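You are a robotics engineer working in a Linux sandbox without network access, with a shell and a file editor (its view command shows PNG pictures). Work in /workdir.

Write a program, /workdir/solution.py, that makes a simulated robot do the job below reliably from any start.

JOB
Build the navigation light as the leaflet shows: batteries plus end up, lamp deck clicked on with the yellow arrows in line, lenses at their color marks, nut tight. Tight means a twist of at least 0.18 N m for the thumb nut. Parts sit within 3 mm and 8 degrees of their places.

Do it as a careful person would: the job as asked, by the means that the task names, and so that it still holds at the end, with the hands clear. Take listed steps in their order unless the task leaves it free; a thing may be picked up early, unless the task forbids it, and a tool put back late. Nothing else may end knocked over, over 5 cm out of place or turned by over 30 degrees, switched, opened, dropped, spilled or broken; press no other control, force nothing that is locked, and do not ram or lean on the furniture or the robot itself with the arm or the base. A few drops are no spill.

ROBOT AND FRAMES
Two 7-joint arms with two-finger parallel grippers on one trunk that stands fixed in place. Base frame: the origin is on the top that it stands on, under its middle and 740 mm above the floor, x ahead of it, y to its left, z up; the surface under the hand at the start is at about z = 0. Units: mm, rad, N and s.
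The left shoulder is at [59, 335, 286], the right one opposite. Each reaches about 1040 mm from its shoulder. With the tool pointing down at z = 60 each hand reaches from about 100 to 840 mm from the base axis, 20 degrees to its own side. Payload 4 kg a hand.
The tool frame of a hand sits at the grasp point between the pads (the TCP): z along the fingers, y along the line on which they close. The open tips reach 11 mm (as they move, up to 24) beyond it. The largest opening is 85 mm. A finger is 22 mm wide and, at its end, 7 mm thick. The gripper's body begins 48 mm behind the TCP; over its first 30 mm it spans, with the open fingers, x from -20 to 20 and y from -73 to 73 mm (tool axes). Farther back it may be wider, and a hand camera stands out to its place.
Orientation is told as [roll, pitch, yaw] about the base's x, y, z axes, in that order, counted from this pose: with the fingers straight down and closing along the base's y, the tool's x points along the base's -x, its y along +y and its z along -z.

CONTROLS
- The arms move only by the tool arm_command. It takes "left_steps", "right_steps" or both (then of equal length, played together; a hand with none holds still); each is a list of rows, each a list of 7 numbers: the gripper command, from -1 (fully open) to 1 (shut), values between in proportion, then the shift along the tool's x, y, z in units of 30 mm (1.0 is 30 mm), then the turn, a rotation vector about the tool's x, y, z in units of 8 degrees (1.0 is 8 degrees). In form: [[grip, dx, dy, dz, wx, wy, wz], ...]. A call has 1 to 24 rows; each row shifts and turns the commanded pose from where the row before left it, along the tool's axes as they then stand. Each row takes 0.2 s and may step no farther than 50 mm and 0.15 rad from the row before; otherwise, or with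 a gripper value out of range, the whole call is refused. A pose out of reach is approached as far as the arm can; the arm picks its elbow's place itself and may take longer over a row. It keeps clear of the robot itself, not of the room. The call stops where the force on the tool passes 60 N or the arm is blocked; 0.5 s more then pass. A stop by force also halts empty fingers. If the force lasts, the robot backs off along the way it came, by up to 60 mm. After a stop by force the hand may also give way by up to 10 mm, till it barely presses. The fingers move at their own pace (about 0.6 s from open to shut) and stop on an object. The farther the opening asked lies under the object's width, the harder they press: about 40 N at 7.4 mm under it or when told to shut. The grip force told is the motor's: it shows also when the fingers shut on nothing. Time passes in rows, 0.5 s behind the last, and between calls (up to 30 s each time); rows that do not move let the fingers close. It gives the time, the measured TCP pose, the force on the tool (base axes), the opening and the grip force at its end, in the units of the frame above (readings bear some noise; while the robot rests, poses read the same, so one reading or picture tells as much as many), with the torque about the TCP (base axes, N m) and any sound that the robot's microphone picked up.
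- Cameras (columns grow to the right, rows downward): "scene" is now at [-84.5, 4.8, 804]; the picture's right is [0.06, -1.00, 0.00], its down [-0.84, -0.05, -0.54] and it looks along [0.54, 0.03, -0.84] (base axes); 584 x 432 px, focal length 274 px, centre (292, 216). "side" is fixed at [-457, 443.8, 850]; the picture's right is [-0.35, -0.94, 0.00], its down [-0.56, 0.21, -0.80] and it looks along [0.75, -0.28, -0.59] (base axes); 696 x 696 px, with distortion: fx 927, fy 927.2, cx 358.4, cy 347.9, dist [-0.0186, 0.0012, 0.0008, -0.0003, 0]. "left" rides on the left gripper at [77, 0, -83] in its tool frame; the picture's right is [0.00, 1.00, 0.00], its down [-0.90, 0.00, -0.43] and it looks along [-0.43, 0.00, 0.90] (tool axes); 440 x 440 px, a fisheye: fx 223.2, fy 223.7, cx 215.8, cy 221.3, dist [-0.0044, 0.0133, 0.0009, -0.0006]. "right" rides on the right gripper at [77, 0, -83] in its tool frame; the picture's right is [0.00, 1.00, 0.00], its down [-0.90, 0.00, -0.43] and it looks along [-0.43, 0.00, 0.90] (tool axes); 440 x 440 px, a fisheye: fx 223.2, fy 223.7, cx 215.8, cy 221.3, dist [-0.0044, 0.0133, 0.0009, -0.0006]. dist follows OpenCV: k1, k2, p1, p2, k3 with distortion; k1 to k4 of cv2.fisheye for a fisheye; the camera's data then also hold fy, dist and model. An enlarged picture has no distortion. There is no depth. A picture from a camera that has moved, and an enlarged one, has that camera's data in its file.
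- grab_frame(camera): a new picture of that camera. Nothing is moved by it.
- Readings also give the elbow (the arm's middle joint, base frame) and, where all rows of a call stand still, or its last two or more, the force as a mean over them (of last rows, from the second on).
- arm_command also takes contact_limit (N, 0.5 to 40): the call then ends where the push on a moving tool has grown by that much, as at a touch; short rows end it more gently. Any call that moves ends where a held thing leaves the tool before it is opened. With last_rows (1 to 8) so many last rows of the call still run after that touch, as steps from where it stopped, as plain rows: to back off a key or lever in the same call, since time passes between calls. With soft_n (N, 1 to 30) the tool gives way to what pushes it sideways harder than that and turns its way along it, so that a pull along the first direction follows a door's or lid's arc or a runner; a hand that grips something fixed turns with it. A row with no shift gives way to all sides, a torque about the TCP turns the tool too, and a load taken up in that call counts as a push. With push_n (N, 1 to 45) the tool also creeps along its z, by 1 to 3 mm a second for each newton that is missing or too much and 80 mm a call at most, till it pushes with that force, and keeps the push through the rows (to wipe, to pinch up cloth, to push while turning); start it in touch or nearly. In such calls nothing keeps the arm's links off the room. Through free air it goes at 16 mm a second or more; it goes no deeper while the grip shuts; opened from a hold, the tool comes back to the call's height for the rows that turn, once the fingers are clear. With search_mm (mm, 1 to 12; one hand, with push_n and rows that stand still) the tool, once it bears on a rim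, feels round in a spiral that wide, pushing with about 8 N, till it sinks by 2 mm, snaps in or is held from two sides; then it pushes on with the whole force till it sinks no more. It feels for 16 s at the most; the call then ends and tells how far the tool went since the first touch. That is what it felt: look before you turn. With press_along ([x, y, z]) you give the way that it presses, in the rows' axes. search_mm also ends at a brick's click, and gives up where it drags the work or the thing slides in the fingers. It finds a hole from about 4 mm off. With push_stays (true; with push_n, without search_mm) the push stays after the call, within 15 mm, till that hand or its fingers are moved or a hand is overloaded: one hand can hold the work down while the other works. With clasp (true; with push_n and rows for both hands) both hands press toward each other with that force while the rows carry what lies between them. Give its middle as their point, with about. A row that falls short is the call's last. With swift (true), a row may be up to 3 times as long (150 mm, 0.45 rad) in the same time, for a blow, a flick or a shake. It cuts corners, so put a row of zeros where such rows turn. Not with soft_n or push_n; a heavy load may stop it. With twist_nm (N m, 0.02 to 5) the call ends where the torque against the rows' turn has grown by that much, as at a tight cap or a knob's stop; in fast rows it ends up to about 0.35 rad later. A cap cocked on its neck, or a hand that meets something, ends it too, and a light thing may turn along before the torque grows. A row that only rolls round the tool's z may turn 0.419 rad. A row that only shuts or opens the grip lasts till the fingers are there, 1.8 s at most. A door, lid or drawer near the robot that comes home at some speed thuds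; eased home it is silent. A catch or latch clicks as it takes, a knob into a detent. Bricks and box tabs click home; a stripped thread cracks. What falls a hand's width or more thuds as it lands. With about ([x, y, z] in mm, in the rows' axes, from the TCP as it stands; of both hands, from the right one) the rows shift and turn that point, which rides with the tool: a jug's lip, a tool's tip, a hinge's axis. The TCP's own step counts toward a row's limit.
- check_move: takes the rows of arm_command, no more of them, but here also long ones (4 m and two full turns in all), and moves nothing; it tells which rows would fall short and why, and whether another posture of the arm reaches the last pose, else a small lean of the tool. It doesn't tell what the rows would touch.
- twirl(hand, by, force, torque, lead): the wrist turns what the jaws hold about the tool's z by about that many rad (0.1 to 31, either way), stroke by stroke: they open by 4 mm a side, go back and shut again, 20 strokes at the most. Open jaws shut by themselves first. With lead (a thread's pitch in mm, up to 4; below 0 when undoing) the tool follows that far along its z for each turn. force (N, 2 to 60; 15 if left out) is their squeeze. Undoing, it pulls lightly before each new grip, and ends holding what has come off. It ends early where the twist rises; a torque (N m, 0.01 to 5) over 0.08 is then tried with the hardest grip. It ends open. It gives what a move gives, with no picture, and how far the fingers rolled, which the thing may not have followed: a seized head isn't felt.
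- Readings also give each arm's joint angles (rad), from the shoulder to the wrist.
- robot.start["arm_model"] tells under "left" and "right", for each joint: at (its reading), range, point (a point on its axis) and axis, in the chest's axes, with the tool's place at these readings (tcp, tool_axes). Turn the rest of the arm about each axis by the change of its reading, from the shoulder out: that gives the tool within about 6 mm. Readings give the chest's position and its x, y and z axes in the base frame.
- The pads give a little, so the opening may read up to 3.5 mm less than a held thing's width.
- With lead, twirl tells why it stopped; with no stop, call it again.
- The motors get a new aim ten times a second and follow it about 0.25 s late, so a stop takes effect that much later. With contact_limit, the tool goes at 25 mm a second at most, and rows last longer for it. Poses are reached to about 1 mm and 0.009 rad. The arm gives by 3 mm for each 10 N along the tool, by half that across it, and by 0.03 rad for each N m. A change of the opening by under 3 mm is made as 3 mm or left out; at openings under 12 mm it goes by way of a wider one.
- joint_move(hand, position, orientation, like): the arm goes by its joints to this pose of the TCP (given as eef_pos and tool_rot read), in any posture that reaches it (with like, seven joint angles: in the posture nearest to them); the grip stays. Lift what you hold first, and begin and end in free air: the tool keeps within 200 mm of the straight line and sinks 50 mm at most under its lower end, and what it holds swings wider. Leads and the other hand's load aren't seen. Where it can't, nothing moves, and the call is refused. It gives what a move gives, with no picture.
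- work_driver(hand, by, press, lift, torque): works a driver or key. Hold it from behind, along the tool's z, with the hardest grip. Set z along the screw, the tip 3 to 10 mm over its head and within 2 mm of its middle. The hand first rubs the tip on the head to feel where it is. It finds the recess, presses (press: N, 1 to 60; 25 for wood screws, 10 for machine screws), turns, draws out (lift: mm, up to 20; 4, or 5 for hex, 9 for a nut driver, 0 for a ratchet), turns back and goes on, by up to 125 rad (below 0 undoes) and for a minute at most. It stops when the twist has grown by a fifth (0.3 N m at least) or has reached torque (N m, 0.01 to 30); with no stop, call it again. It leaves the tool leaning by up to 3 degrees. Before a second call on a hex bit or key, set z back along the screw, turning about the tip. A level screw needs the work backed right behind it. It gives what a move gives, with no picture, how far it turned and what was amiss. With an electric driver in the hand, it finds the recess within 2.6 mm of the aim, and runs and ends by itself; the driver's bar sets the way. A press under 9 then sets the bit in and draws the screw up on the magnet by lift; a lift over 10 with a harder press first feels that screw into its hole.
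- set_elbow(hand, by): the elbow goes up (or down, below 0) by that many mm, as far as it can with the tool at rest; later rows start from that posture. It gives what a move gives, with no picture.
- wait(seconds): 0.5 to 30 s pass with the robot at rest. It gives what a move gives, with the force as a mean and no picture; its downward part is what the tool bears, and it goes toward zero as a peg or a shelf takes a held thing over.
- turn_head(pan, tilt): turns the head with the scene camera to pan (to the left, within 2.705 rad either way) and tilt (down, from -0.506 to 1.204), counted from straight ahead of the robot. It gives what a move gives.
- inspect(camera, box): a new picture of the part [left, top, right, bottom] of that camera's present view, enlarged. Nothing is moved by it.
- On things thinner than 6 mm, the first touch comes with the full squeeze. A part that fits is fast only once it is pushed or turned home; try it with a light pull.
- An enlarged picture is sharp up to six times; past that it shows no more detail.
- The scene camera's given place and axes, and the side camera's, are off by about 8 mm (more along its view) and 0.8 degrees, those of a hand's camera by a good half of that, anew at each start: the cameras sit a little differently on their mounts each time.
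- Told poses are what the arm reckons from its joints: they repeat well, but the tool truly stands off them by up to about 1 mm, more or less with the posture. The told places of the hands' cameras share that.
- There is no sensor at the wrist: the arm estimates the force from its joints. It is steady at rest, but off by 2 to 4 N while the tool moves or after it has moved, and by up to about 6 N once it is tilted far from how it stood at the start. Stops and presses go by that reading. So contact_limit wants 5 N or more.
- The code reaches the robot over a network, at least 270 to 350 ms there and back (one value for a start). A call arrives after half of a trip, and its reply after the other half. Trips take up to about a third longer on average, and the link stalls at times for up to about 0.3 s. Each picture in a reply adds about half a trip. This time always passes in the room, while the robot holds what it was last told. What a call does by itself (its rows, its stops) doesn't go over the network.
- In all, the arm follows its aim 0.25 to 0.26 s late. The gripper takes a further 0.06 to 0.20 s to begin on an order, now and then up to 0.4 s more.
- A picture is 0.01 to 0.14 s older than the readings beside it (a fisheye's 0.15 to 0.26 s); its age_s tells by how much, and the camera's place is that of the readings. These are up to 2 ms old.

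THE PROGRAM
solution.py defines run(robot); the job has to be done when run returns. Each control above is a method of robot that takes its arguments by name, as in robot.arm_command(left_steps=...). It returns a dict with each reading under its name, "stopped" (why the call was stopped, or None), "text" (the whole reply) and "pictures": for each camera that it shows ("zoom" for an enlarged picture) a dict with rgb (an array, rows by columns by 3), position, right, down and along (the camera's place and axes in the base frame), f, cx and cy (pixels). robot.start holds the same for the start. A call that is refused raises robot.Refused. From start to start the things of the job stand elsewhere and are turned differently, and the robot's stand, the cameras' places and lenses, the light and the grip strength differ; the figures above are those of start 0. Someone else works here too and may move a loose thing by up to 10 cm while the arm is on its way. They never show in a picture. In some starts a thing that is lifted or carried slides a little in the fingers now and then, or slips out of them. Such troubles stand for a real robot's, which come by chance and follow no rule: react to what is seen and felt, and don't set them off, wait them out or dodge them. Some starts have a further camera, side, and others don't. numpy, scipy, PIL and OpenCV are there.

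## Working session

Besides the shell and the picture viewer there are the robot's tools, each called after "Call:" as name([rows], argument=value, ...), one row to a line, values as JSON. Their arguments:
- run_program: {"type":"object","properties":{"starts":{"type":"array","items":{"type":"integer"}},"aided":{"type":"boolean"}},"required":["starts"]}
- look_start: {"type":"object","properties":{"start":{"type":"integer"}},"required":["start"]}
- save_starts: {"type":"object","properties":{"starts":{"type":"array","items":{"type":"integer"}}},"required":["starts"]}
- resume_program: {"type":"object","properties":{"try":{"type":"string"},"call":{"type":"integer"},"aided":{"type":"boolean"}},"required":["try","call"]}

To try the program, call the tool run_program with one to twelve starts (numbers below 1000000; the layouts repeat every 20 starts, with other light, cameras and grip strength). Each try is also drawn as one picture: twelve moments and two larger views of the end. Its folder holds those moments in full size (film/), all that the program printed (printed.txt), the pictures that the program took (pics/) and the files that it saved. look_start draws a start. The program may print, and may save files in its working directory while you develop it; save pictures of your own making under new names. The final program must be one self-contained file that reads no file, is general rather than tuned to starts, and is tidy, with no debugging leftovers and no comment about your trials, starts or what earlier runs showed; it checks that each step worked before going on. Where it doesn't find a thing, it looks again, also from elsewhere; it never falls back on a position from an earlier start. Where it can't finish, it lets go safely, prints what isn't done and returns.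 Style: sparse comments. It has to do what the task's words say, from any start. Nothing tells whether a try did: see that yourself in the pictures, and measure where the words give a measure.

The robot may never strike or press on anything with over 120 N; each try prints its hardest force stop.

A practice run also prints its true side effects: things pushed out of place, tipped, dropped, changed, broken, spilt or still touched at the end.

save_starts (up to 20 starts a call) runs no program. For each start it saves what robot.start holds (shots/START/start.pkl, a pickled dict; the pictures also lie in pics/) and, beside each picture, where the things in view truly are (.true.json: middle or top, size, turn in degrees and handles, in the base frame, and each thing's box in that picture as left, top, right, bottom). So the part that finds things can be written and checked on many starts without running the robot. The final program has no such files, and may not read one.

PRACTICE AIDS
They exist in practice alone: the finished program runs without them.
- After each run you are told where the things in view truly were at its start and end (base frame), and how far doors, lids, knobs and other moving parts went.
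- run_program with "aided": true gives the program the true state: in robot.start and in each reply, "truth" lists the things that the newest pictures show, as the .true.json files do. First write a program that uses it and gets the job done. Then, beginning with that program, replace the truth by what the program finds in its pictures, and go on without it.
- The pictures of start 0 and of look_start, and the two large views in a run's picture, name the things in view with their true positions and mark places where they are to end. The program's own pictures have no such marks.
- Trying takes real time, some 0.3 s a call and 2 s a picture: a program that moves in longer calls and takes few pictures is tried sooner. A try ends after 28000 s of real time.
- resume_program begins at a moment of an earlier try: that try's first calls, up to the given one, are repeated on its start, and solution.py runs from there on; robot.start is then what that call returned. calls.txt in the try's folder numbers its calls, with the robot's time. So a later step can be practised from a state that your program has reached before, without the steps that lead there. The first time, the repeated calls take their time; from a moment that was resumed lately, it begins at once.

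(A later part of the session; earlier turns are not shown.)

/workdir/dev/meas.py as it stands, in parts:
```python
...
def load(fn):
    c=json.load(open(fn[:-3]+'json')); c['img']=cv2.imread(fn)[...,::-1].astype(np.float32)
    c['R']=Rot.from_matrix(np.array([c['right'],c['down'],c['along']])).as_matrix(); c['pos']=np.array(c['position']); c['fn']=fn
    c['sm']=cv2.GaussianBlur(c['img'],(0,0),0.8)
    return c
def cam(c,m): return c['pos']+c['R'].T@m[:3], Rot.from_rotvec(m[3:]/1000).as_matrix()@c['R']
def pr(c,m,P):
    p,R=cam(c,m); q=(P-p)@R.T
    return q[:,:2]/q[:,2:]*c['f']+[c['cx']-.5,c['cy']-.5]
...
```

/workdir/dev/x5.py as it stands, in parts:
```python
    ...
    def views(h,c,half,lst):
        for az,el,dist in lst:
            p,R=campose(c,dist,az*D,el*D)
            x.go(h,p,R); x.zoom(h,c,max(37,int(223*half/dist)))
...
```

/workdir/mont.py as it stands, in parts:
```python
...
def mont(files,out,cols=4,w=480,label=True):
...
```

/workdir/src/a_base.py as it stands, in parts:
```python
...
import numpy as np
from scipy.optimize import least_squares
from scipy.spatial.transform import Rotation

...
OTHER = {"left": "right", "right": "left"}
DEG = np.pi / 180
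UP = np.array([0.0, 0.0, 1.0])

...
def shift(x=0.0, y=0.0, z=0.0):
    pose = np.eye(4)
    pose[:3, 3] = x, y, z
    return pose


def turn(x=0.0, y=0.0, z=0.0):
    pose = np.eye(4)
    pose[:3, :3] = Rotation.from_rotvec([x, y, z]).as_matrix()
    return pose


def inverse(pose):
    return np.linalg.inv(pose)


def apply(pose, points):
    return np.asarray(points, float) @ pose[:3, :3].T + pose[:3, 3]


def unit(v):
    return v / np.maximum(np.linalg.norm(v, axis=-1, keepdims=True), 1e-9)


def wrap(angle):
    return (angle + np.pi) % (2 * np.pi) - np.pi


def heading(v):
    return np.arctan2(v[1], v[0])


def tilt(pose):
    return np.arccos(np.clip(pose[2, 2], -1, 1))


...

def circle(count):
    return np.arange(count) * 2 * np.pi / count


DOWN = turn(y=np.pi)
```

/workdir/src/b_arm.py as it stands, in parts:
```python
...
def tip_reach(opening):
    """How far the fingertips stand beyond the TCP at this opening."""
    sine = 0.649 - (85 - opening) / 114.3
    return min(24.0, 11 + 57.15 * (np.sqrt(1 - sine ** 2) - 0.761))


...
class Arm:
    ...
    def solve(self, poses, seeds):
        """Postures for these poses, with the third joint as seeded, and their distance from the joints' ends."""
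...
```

View /workdir/m.png

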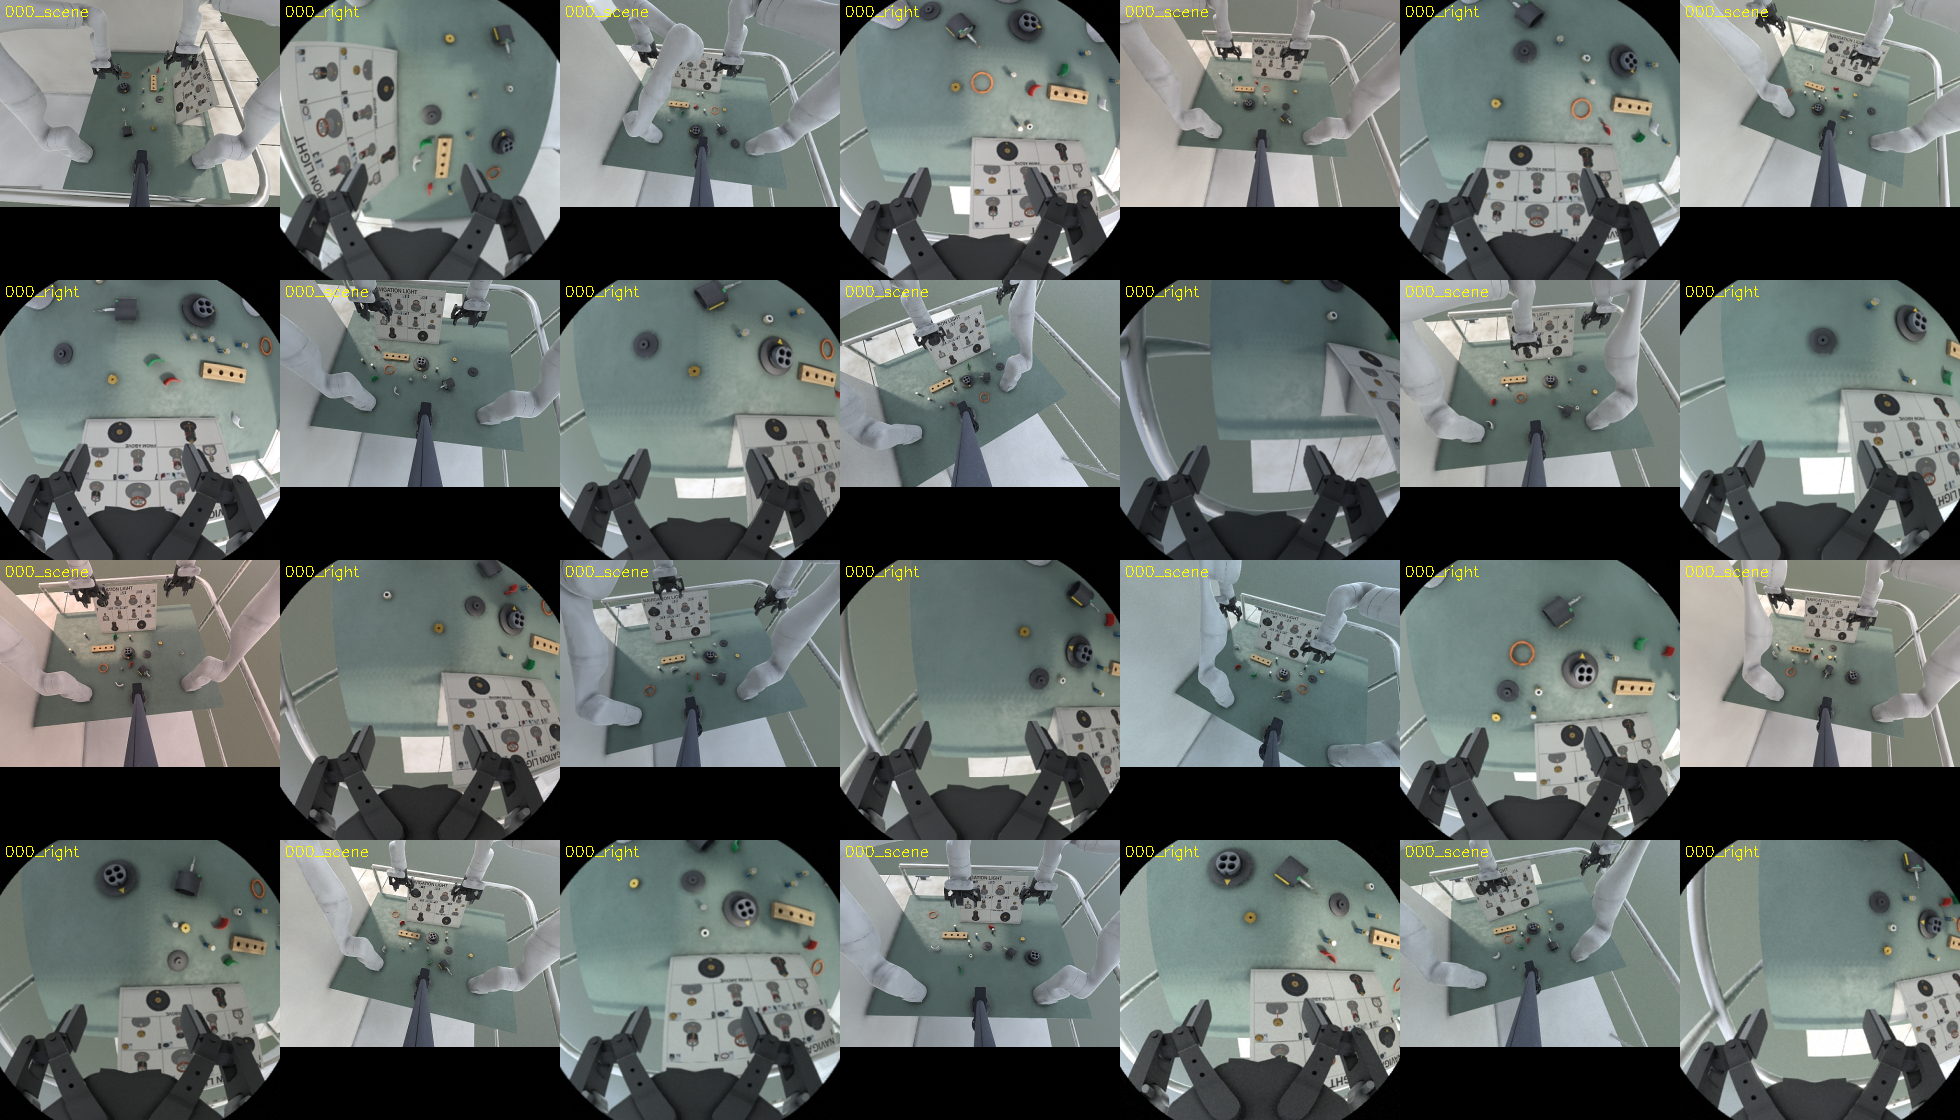

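```bash
cd /workdir && cat > src/c_shape.py <<'E'


# ---------------------------------------------------------------- shapes

def chord(eye, rays, x, y, radius):
    """Where rays enter and leave an upright cylinder."""
    offset = eye[:2] - (x, y)
    square = np.maximum((rays[:, :2] ** 2).sum(1), 1e-12)
    middle = -(rays[:, :2] @ offset) / square
    spread = middle ** 2 - (offset @ offset - radius ** 2) / square
    half = np.where(spread > 0, np.sqrt(np.abs(spread)), -1.0)
    return middle - half, middle + half


class Solid:
    """A flat figure drawn out along z: a convex polygon, or a disc or sector with round bores."""

    def __init__(self, colour, low, high, radius=0.0, bore=0.0, at=(0, 0), span=0.0, corners=(), holes=()):
        self.colour, self.low, self.high = COLOURS.index(colour), low, high
        self.radius, self.at, self.span = radius, np.array(at, float), span or np.pi
        self.bores = list(holes) + [(*at, bore)] * (bore > 0)
        self.planes = [(UP, high), (-UP, -low)]
        self.corners = np.array(corners, float).reshape(-1, 2)
        sides = list(zip(self.corners, np.roll(self.corners, -1, 0)))
        if span:
            ends = polar(1, np.array([-span, span]))
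            sides = [(bore * ends[0], radius * ends[0]), (radius * ends[1], bore * ends[1])]
            self.corners = np.vstack(sides)
        points, tangents = [], []
        for a, b in sides:
            normal = np.array([b[1] - a[1], a[0] - b[0], 0])
            self.planes.append((normal, normal[:2] @ a))
            points.append(a + spaced(np.linalg.norm(b - a))[:, None] * (b - a))
            tangents.append(np.tile(unit(b - a), (len(points[-1]), 1)))
        for x, y, r in self.bores + [(*at, radius)] * (radius > 0):
            angles = (2 * spaced(2 * self.span * r + 15) - 1) * self.span
            points.append(polar(r, angles) + (x, y))
            tangents.append(polar(1, angles + np.pi / 2))
        self.loop = np.c_[np.vstack(points), np.vstack(tangents)]

    def depth(self, eye, rays):
        near, far = np.zeros(len(rays)), np.full(len(rays), np.inf)
        for normal, offset in self.planes:
            slope = rays @ normal + 1e-12
            crossing = (offset - eye @ normal) / slope
            near = np.where(slope < 0, np.maximum(near, crossing), near)
            far = np.where(slope > 0, np.minimum(far, crossing), far)
        if self.radius:
            enter, leave = chord(eye, rays, *self.at, self.radius)
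            near, far = np.maximum(near, enter), np.minimum(far, leave)
        for bore in self.bores:
            enter, leave = chord(eye, rays, *bore)
            near = np.where((near > enter) & (near < leave), leave, near)
        return np.where(near < far, near, np.inf)

    def edges(self, eye):
        """Rows of a point and its tangent, on the rims and on the outline as seen from eye."""
        rows = [np.insert(self.loop, [2, 4], [z, 0], axis=1) for z in {self.high, self.low if self.high - self.low > 1 else self.high}]
        posts, toward = list(self.corners), eye[:2] - self.at
        if 0 < self.radius < np.linalg.norm(toward):
            angles = heading(toward) + np.array([-1, 1]) * np.arccos(self.radius / np.linalg.norm(toward))
            posts += list(self.at + polar(self.radius, angles[np.abs(wrap(angles)) <= self.span]))
        if self.high - self.low > 3:
            rows += [[(*post, z, 0, 0, 1) for z in self.low + spaced(self.high - self.low) * (self.high - self.low)]
                     for post in posts]
        return np.vstack(rows)


def spaced(length):
    count = int(length / 2.5) + 1
    return (np.arange(count) + 0.5) / count


def box(x0, x1, y0, y1):
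    return [(x0, y0), (x1, y0), (x1, y1), (x0, y1)]


def cast(bodies, eye, rays):
    """Depth and colour of what each ray meets first, among bodies of (solids, pose)."""
    nearest, colour = np.full(len(rays), np.inf), np.zeros(len(rays), int)
    for solids, pose in bodies:
        local_eye, local_rays = (eye - pose[:3, 3]) @ pose[:3, :3], rays @ pose[:3, :3]
        for solid in solids:
            depth = solid.depth(local_eye, local_rays)
            colour[depth < nearest] = solid.colour
            nearest = np.minimum(nearest, depth)
    return nearest, colour


def finger_solids(opening):
    tip, half = tip_reach(opening), opening / 2
    solids = [Solid("hand", -130, -46, corners=box(-21, 21, -66, 66))]
    for side in (-1, 1):
        for width, inner, outer, low, high in ((11.6, -0.2, 7.6, tip - 39, tip + 0.6), (10.6, 5, 13.5, tip - 48, tip - 5.5),
                                               (20, 1, 34, -60, tip - 41)):
            solids.append(Solid("hand", low, high, corners=box(-width, width, *sorted(side * (half + np.array([inner, outer]))))))
    return solids
E
python3 - <<'E'
import re
s=open('/workdir/src/a_base.py').read()
s=s.replace('''def circle(count):
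    return np.arange(count) * 2 * np.pi / count
''','''def circle(count):
    return np.arange(count) * 2 * np.pi / count


def polar(radius, angle):
    return radius * np.stack([np.cos(angle), np.sin(angle)], -1)
''').replace('''DEG = np.pi / 180
''','''COLOURS = ("table", "dark", "white", "red", "green", "blue", "yellow", "orange", "wood", "steel", "hand")
DEG = np.pi / 180
''').replace("from scipy.optimize import least_squares\n","")
open('/workdir/src/a_base.py','w').write(s)
E
cat > dev/dims.py <<'E'
# bundle-fit of part dimensions
import sys,json,glob; sys.path.insert(0,'/workdir'); import mont
exec(open('/workdir/src/a_base.py').read()+open('/workdir/src/b_arm.py').read()+open('/workdir/src/c_shape.py').read())
import meas
from scipy.optimize import least_squares
ML=np.array([-2.79,-2.8,-2.89,-1.49,6.0,-1.3]); MR=np.array([2.78,-4.68,-3.86,11.82,-2.03,1.88])
def L(run,n): return meas.load(f'/workdir/runs/{run}/pics/{n:03d}_zoom.png')
def pose6(p): return shift(*p[:3])@turn(*p[3:6])
def fit(views,m,T0,make,g0,free=(1,1,0,0,0,1),Ls=(25,18,12,8,5,4,3,2,2),loose=4,jit=.3,gs=1.5):
    names=list(g0); x0=np.r_[np.zeros(6),[g0[k] for k in names],np.zeros(2*len(views))]; x=x0.copy(); n=len(names)
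    import builtins
    def pts(x,i,ref):
        g=dict(zip(names,x[6:6+n])); T=T0@pose6(x[:6]); c=views[i]; eye=meas.cam(c,m)[0]; e=apply(inverse(T),eye)
        global spaced
        old=spaced; it=iter(ref) if ref is not None else None; rec=[]
        def sp(l):
            r=next(it) if it else old(l*1.5); rec.append(r); return r
        spaced=sp
        S=make(**g); E=np.vstack([s.edges(e) for s in S]); spaced=old
        return S,T,eye,apply(T,E[:,:3]),E[:,3:]@T[:3,:3].T,rec
    def proj(x,i,P): return meas.pr(views[i],m,P)+x[6+n+2*i:8+n+2*i]
    for k,Lr in enumerate(Ls):
        obs=[]
        for i,c in enumerate(views):
            S,T,eye,P,Tg,rec=pts(x,i,None); d=np.linalg.norm(P-eye,axis=1)
            vis=cast([(S,T)],eye,unit(P-eye))[0]>d-.5
            uv=proj(x,i,P); t=unit(proj(x,i,P+.1*Tg)-uv); nr=np.c_[t[:,1],-t[:,0]]
            vis&=(uv>3).all(1)&(uv<436).all(1)
            dd,gr=meas.edges(c,uv,nr,Lr); obs.append((uv+dd[:,None]*nr,nr,np.clip((gr-2)/10,0,1)*vis,rec,vis))
        def res(x):
            r=[]
            for i in range(len(views)):
                P=pts(x,i,obs[i][3])[3]
                r.append(((proj(x,i,P)-obs[i][0])*obs[i][1]).sum(1)*obs[i][2] if len(P)==len(obs[i][0]) else obs[i][2]*9)
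            return np.concatenate(r)
        w=np.r_[np.where(np.array(free)>0,1e-3,1e4),np.full(n,100 if k<loose else 1/gs),np.full(2*len(views),100 if k<loose else 1/jit/5)]
        for _ in range(3):
            r=res(x); J=np.array([(res(x+1e-4*e)-r)/1e-4 for e in np.eye(len(x))]).T
            W=1/(1+(r/max(.5,Lr/5))**2)
            x=x-np.linalg.solve(J.T@(W[:,None]*J)+np.diag(w**2),J.T@(W*r)+w**2*(x-x0))
    T=T0@pose6(x[:6]); print({k:round(float(v),2) for k,v in zip(names,x[6:])},'pos',T[:3,3],'yaw',round(heading(T[:3,0])/DEG,1),'tilt',round(tilt(T)/DEG,1),'jit',x[6+n:])
    ims=[]
    for i,c in enumerate(views):
        P=pts(x,i,obs[i][3])[3][obs[i][4]]; im=cv2.resize(c['img'][...,::-1].astype('u1'),None,fx=2,fy=2,interpolation=cv2.INTER_CUBIC)
        for u in proj(x,i,P): cv2.circle(im,tuple(np.round(((u+.5)*2-.5)*8).astype(int)),12,(255,255,0),-1,cv2.LINE_AA,3)
        ims.append(im)
    return ims,T
E
cat > dev/d1.py <<'E'
from dims import *
R='005_start2'; ims=[]
def lens(ri,ro,h,sp): return [Solid('red',0,h,ro,ri,span=sp*DEG)]
ims+=fit([L(R,n) for n in(4,6,9)],ML,shift(494.6,74)@turn(z=127*DEG)@shift(-21),lens,dict(ri=24.5,ro=27.5,h=36,sp=53))[0]
ims+=fit([L(R,n) for n in(11,13,16)],ML,shift(488.6,291)@turn(z=-69*DEG)@shift(-19),lens,dict(ri=24.5,ro=27.5,h=36,sp=65))[0]
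ims+=fit([L(R,n) for n in(21,23)],MR,shift(444,-13),lambda ri,ro,h:[Solid('red',0,h,ro,ri)],dict(ri=25.5,ro=30.5,h=8))[0]
ims+=fit([L(R,n) for n in(26,28)],MR,shift(296,-11),lambda ri,ro,h:[Solid('red',0,h,ro,ri)],dict(ri=4.7,ro=8.3,h=20))[0]
ims+=fit([L(R,n) for n in(31,)],MR,shift(255,-87),lambda r,h,b,nr:[Solid('red',0,b,r),Solid('red',b,h,r),Solid('red',h,50,nr)],dict(r=7,h=49,b=33,nr=2.7))[0]
ims+=fit([L(R,n) for n in(33,36)],MR,shift(285,-175),lambda r,h,hr,hh,b:[Solid('red',0,h,r),Solid('red',h,hh,hr,b)],dict(r=32,h=5,hr=11,hh=16.5,b=3.4))[0]
ims+=fit([L(R,n) for n in(38,41)],MR,shift(426,-258),lambda r,h,b:[Solid('red',0,h,r,b)],dict(r=12.7,h=15,b=3.1))[0]
mont.mont(ims,'/workdir/m.png',4,490)
E
cd dev && time python3 d1.py
```

```text
Traceback (most recent call last):
  File "/workdir/dev/d1.py", line 4, in <module>
    ims+=fit([L(R,n) for n in(4,6,9)],ML,shift(494.6,74)@turn(z=127*DEG)@shift(-21),lens,dict(ri=24.5,ro=27.5,h=36,sp=53))[0]
         ~~~^^^^^^^^^^^^^^^^^^^^^^^^^^^^^^^^^^^^^^^^^^^^^^^^^^^^^^^^^^^^^^^^^^^^^^^^^^^^^^^^^^^^^^^^^^^^^^^^^^^^^^^^^^^^^^
  File "/workdir/dev/dims.py", line 25, in fit
    S,T,eye,P,Tg,rec=pts(x,i,None); d=np.linalg.norm(P-eye,axis=1)
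                     ~~~^^^^^^^^^^
  File "/workdir/dev/dims.py", line 19, in pts
    S=make(**g); E=np.vstack([s.edges(e) for s in S]); spaced=old
  File "/workdir/dev/d1.py", line 3, in lens
    def lens(ri,ro,h,sp): return [Solid('red',0,h,ro,ri,span=sp*DEG)]
                                  ~~~~~^^^^^^^^^^^^^^^^^^^^^^^^^^^^^
  File "<string>", line 223, in __init__
TypeError: can't multiply sequence by non-int of type 'numpy.bool'

real	0m0.555s
user	0m0.573s
sys	0m0.091s
```

View /workdir/m.png

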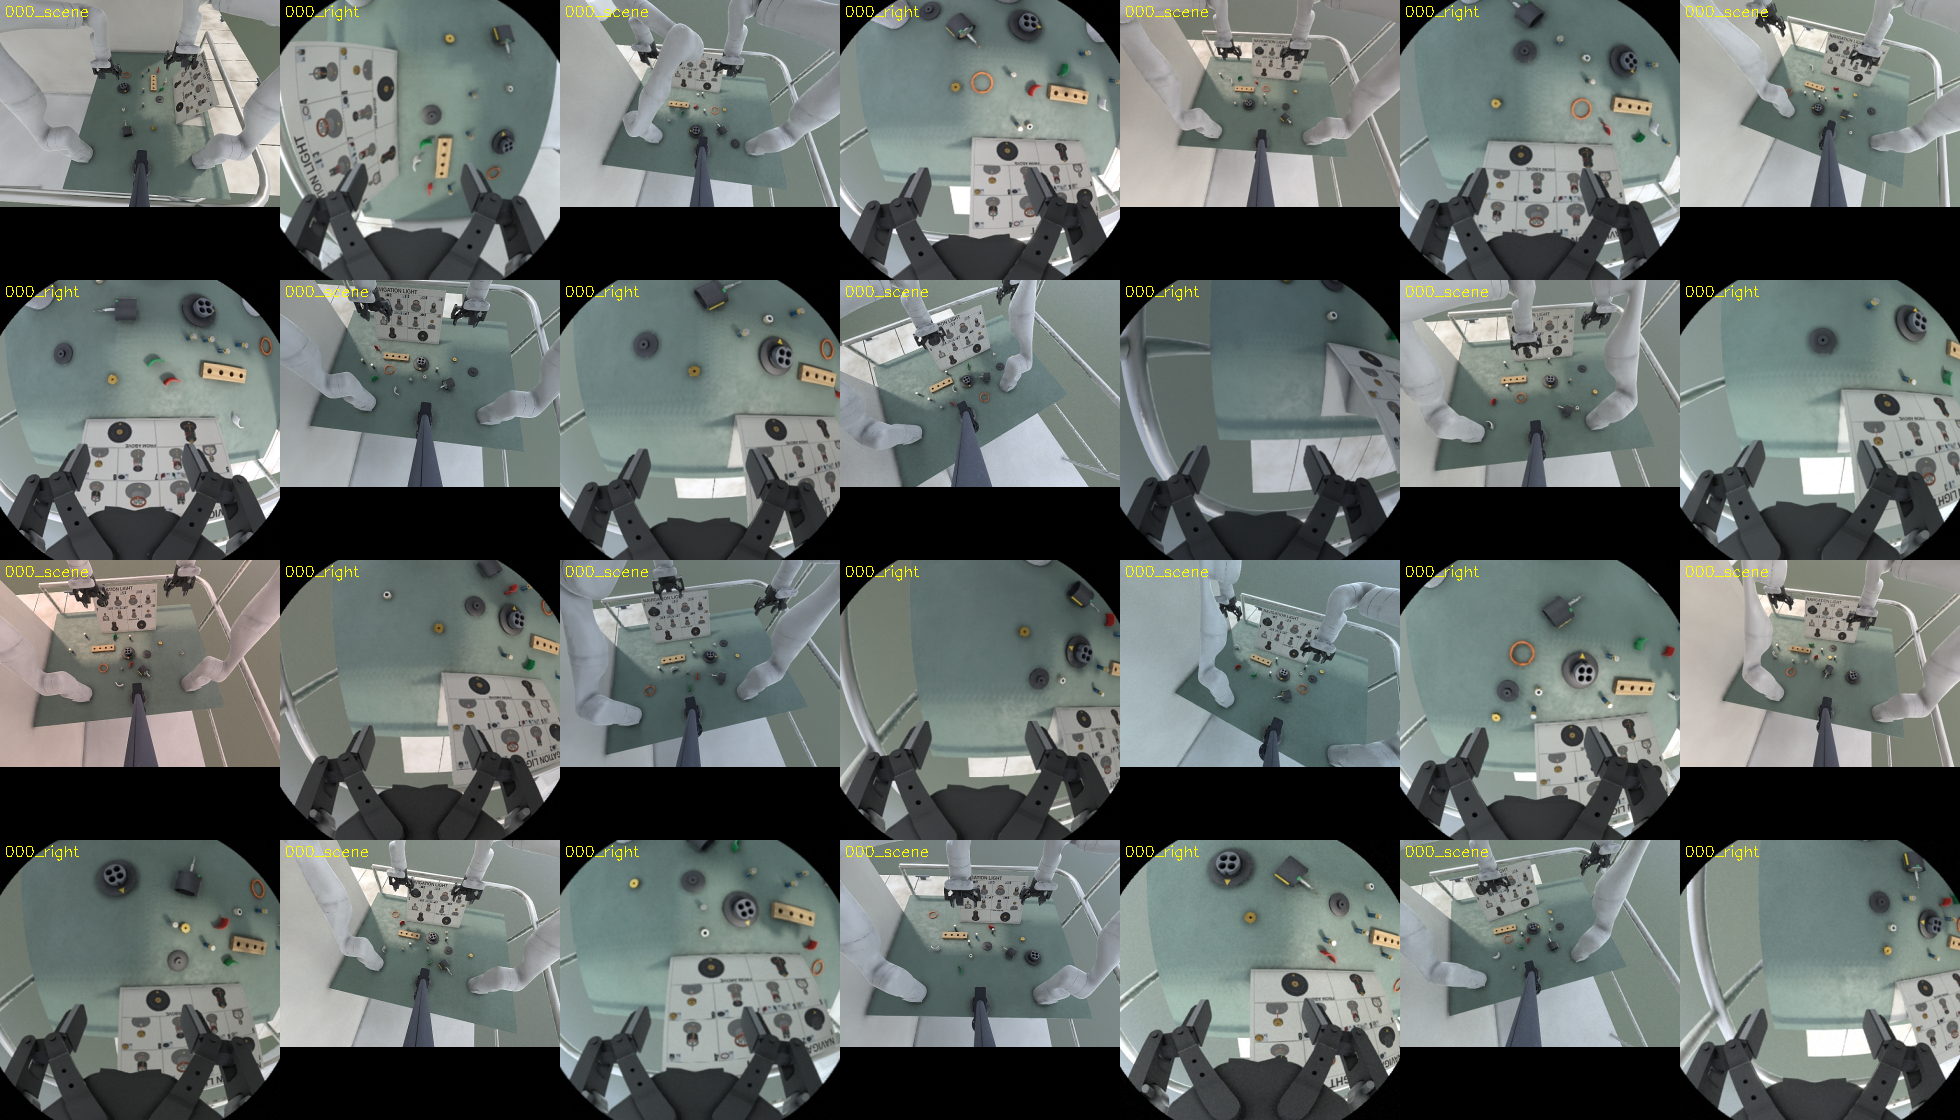

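```bash
cd /workdir && sed -i 's/list(holes) + \[(\*at, bore)\] \* (bore > 0)/list(holes) + ([(*at, bore)] if bore else [])/; s/self.bores + \[(\*at, radius)\] \* (radius > 0)/self.bores + ([(*at, radius)] if radius else [])/' src/c_shape.py && cd dev && time python3 d1.py
```

```text
{'ri': 24.47, 'ro': 27.64, 'h': 35.75, 'sp': 52.62} pos [508.1   56.63  -0.  ] yaw 127.0 tilt 0.0 jit [-0.14 -1.37 -0.96 -0.44 -0.69 -0.87]
{'ri': 24.38, 'ro': 27.52, 'h': 35.78, 'sp': 64.07} pos [481.86 308.75  -0.  ] yaw -68.5 tilt 0.0 jit [ 1.82  0.15 -2.85 -2.33 -0.3  -1.74]Traceback (most recent call last):
  File "/workdir/dev/d1.py", line 6, in <module>
    ims+=fit([L(R,n) for n in(21,23)],MR,shift(444,-13),lambda ri,ro,h:[Solid('red',0,h,ro,ri)],dict(ri=25.5,ro=30.5,h=8))[0]
         ~~~^^^^^^^^^^^^^^^^^^^^^^^^^^^^^^^^^^^^^^^^^^^^^^^^^^^^^^^^^^^^^^^^^^^^^^^^^^^^^^^^^^^^^^^^^^^^^^^^^^^^^^^^^^^^^^
  File "/workdir/dev/dims.py", line 38, in fit
    r=res(x); J=np.array([(res(x+1e-4*e)-r)/1e-4 for e in np.eye(len(x))]).T
  File "/workdir/dev/dims.py", line 33, in res
    P=pts(x,i,obs[i][3])[3]
      ~~~^^^^^^^^^^^^^^^
  File "/workdir/dev/dims.py", line 19, in pts
    S=make(**g); E=np.vstack([s.edges(e) for s in S]); spaced=old
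                              ~~~~~~~^^^
  File "<string>", line 266, in edges
  File "/workdir/dev/dims.py", line 17, in sp
    r=next(it) if it else old(l*1.5); rec.append(r); return r
      ~~~~^^^^
StopIteration

real	0m1.631s
user	0m1.771s
sys	0m0.064s
```

```bash
cd /workdir/dev && python3 - <<'E'
s=open('dims.py').read()
s=s.replace("old=spaced; it=iter(ref) if ref is not None else None; rec=[]","old=spaced; it=iter(ref) if ref is not None else None; rec=[]\n        e=next(it) if it else e; rec.append(e)")
s=s.replace("r=next(it) if it else","r=next(it,np.array([.5])) if it else")
open('dims.py','w').write(s)
E
time python3 d1.py
```

```text
{'ri': 24.48, 'ro': 27.64, 'h': 35.75, 'sp': 52.61} pos [508.11  56.62  -0.  ] yaw 127.0 tilt 0.0 jit [-0.17 -1.36 -0.98 -0.45 -0.72 -0.86]
{'ri': 24.38, 'ro': 27.52, 'h': 35.78, 'sp': 64.07} pos [481.85 308.76  -0.  ] yaw -68.5 tilt 0.0 jit [ 1.84  0.16 -2.84 -2.32 -0.3  -1.73]
{'ri': 25.52, 'ro': 30.49, 'h': 8.0} pos [439.16 -15.18   0.  ] yaw 0.8 tilt 0.0 jit [-0.39 -0.08  0.37 -0.02]
{'ri': 4.11, 'ro': 8.69, 'h': 19.97} pos [296.39 -10.64  -0.  ] yaw -60.5 tilt 0.0 jit [ 0.22 -0.01 -0.2   0.  ]
{'r': 7.06, 'h': 48.55, 'b': 33.14, 'nr': 2.25} pos [256.5  -87.16   0.  ] yaw 64.5 tilt 0.0 jit [ 0.   -0.01]
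{'r': 32.09, 'h': 5.67, 'hr': 10.94, 'hh': 16.91, 'b': 3.05} pos [ 285.04 -175.31    0.  ] yaw 1.1 tilt 0.0 jit [-0.23 -0.18  0.22  0.31]
{'r': 12.76, 'h': 15.18, 'b': 3.14} pos [ 426.37 -257.91    0.  ] yaw 17.2 tilt 0.0 jit [-1.02 -0.22  1.15 -0.35]
real	0m2.739s
user	0m2.856s
sys	0m0.124s
```

View /workdir/m.png

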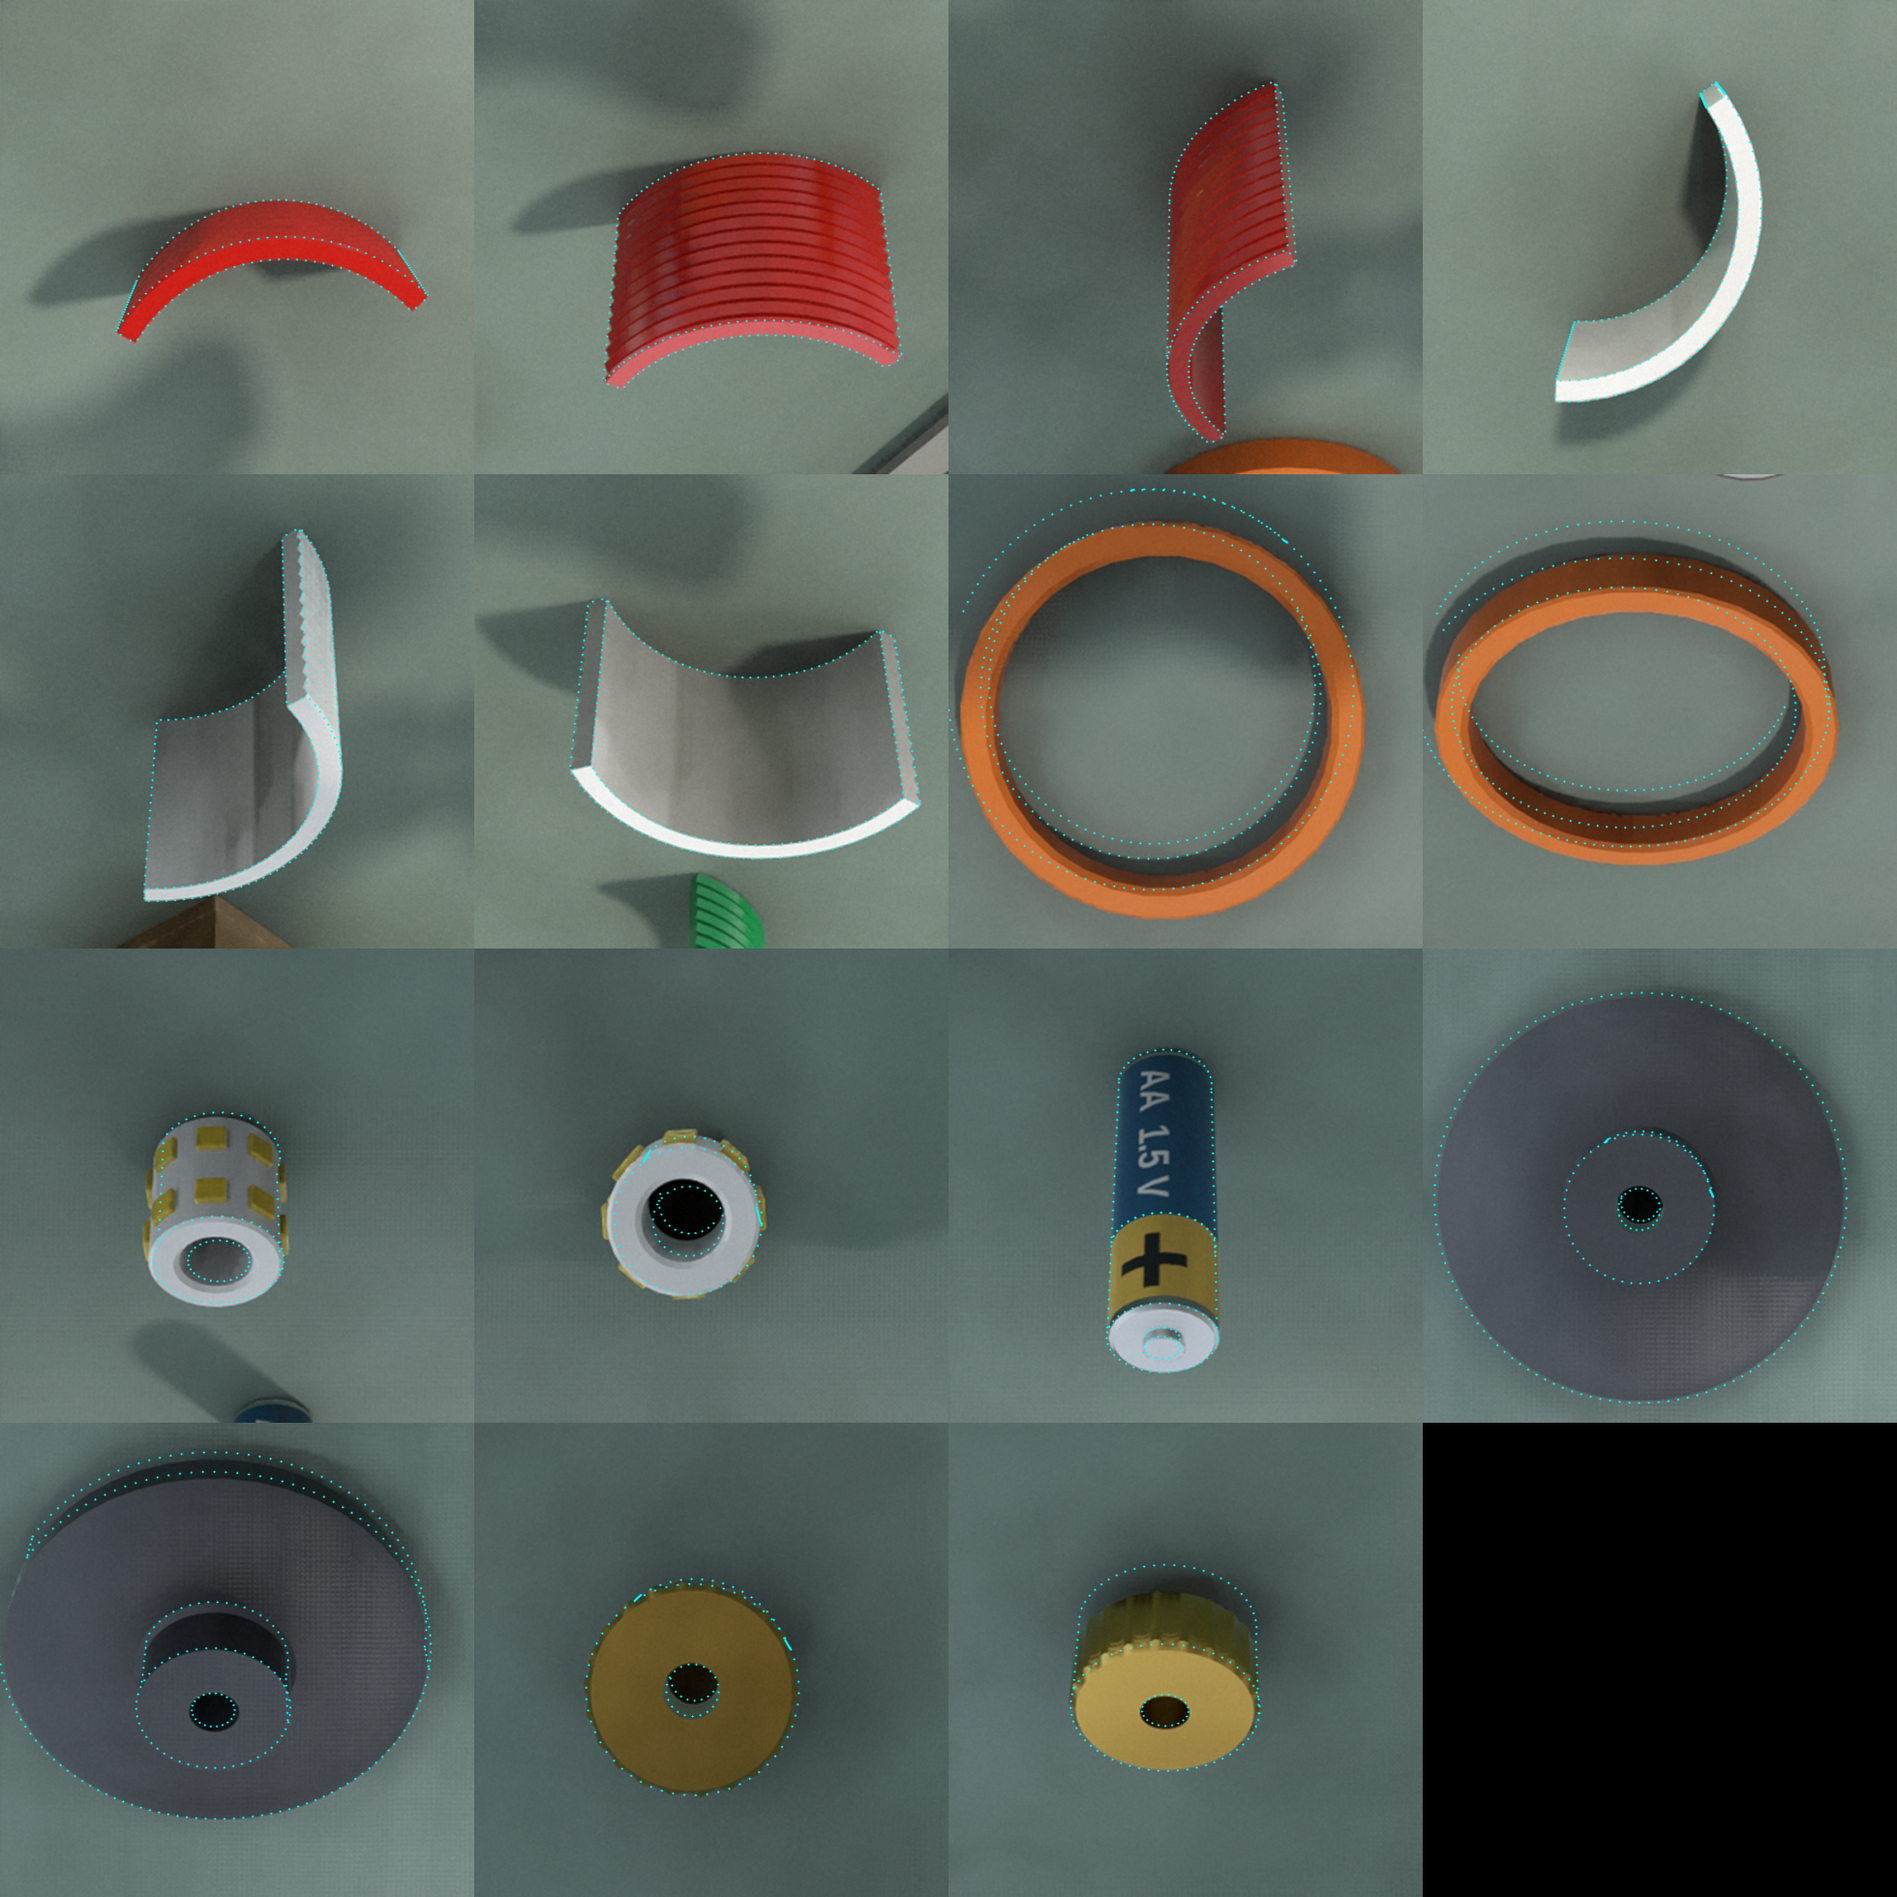

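```bash
cd /workdir/dev && cat > d2.py <<'E'
from dims import *
R='010_start2'; ims=[]
V=[L(R,n) for n in(12,16,19,22,24,28)]
# triangulate the colour marks first
def blob(c,k):
    r,g,b=np.moveaxis(c['sm'],2,0); m={'r':(r>1.8*g)&(r>120),'g':(g>1.8*r)&(g>100),'y':(b<.5*g)&(r>g)&(r<1.3*g)&(r>150)}[k]
    n,l,st,ce=cv2.connectedComponentsWithStats(m.astype('u1')); return ce[1+np.argmax(st[1:,4])]
def tri(cs,uvs):
    A=0;B=0
    for c,uv in zip(cs,uvs):
        p,Rm=meas.cam(c,MR); d=unit(np.r_[(uv-[c['cx']-.5,c['cy']-.5])/c['f'],1]@Rm); M=np.eye(3)-np.outer(d,d); A=A+M; B=B+M@p
    return np.linalg.solve(A,B)
cs=[V[0],V[3],V[5]]
P={k:tri(cs,[blob(c,k) for c in cs]) for k in 'rgy'}; print(P)
def deck(rd=22.8,zd=50,ro=31.3,ri=28.5,zr=48,zl=42,rb=30.5,s1=4.4,z1=78,s2=3,z2=104,dr=15,da=56,dq=4,a0=9,a1=22,aw=7):
    S=[Solid('dark',0,zl,rb),Solid('dark',zl,zr,ro,ri),Solid('steel',zd-.9,zd,rd),Solid('steel',zd,z1,s1),Solid('steel',z1,z2,s2)]
    S+=[Solid('red',zd,zd+.2,dq,at=polar(dr,da*DEG)),Solid('green',zd,zd+.2,dq,at=polar(dr,-da*DEG)),Solid('yellow',zd,zd+.2,corners=[(a0,-aw),(a1,0),(a0,aw)])]
    return S
import inspect
g0={k:v.default for k,v in inspect.signature(deck).parameters.items()}
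mid=(P['r']+P['g'])/2; yaw=heading(P['r']-P['g'])-np.pi/2
T=shift(*mid)@turn(z=yaw)@shift(-15*np.cos(56*DEG),0,-50)
print(T[:3,3],np.linalg.norm(P['r']-P['g']),apply(inverse(T),P['y']))
ims,T=fit(V,MR,T,deck,g0,free=(1,1,1,1,1,1),Ls=(12,10,8,8,6,6,5,4,3,2,2),loose=2,gs=3)
mont.mont(ims,'/workdir/m.png',3,660)
E
python3 d2.py
```

```text
{'r': array([ 313.71, -121.22,  307.04]), 'g': array([ 334.02, -104.06,  306.47]), 'y': array([ 320.86, -109.14,  306.77])}
[ 329.28 -119.05  256.76] 26.59947160919047 [13.    0.04 50.02]
{'rd': 22.8, 'zd': 50.0, 'ro': 31.3, 'ri': 28.5, 'zr': 48.0, 'zl': 42.0, 'rb': 30.5, 's1': 4.4, 'z1': 78.0, 's2': 3.0, 'z2': 104.0, 'dr': 15.0, 'da': 56.0, 'dq': 4.0, 'a0': 9.0, 'a1': 22.0, 'aw': 7.0} pos [ 329.28 -119.05  256.76] yaw 130.2 tilt 0.0 jit [ 0.  0. -0.  0. -0.  0.  0.  0.  0.  0.  0.  0.]
```

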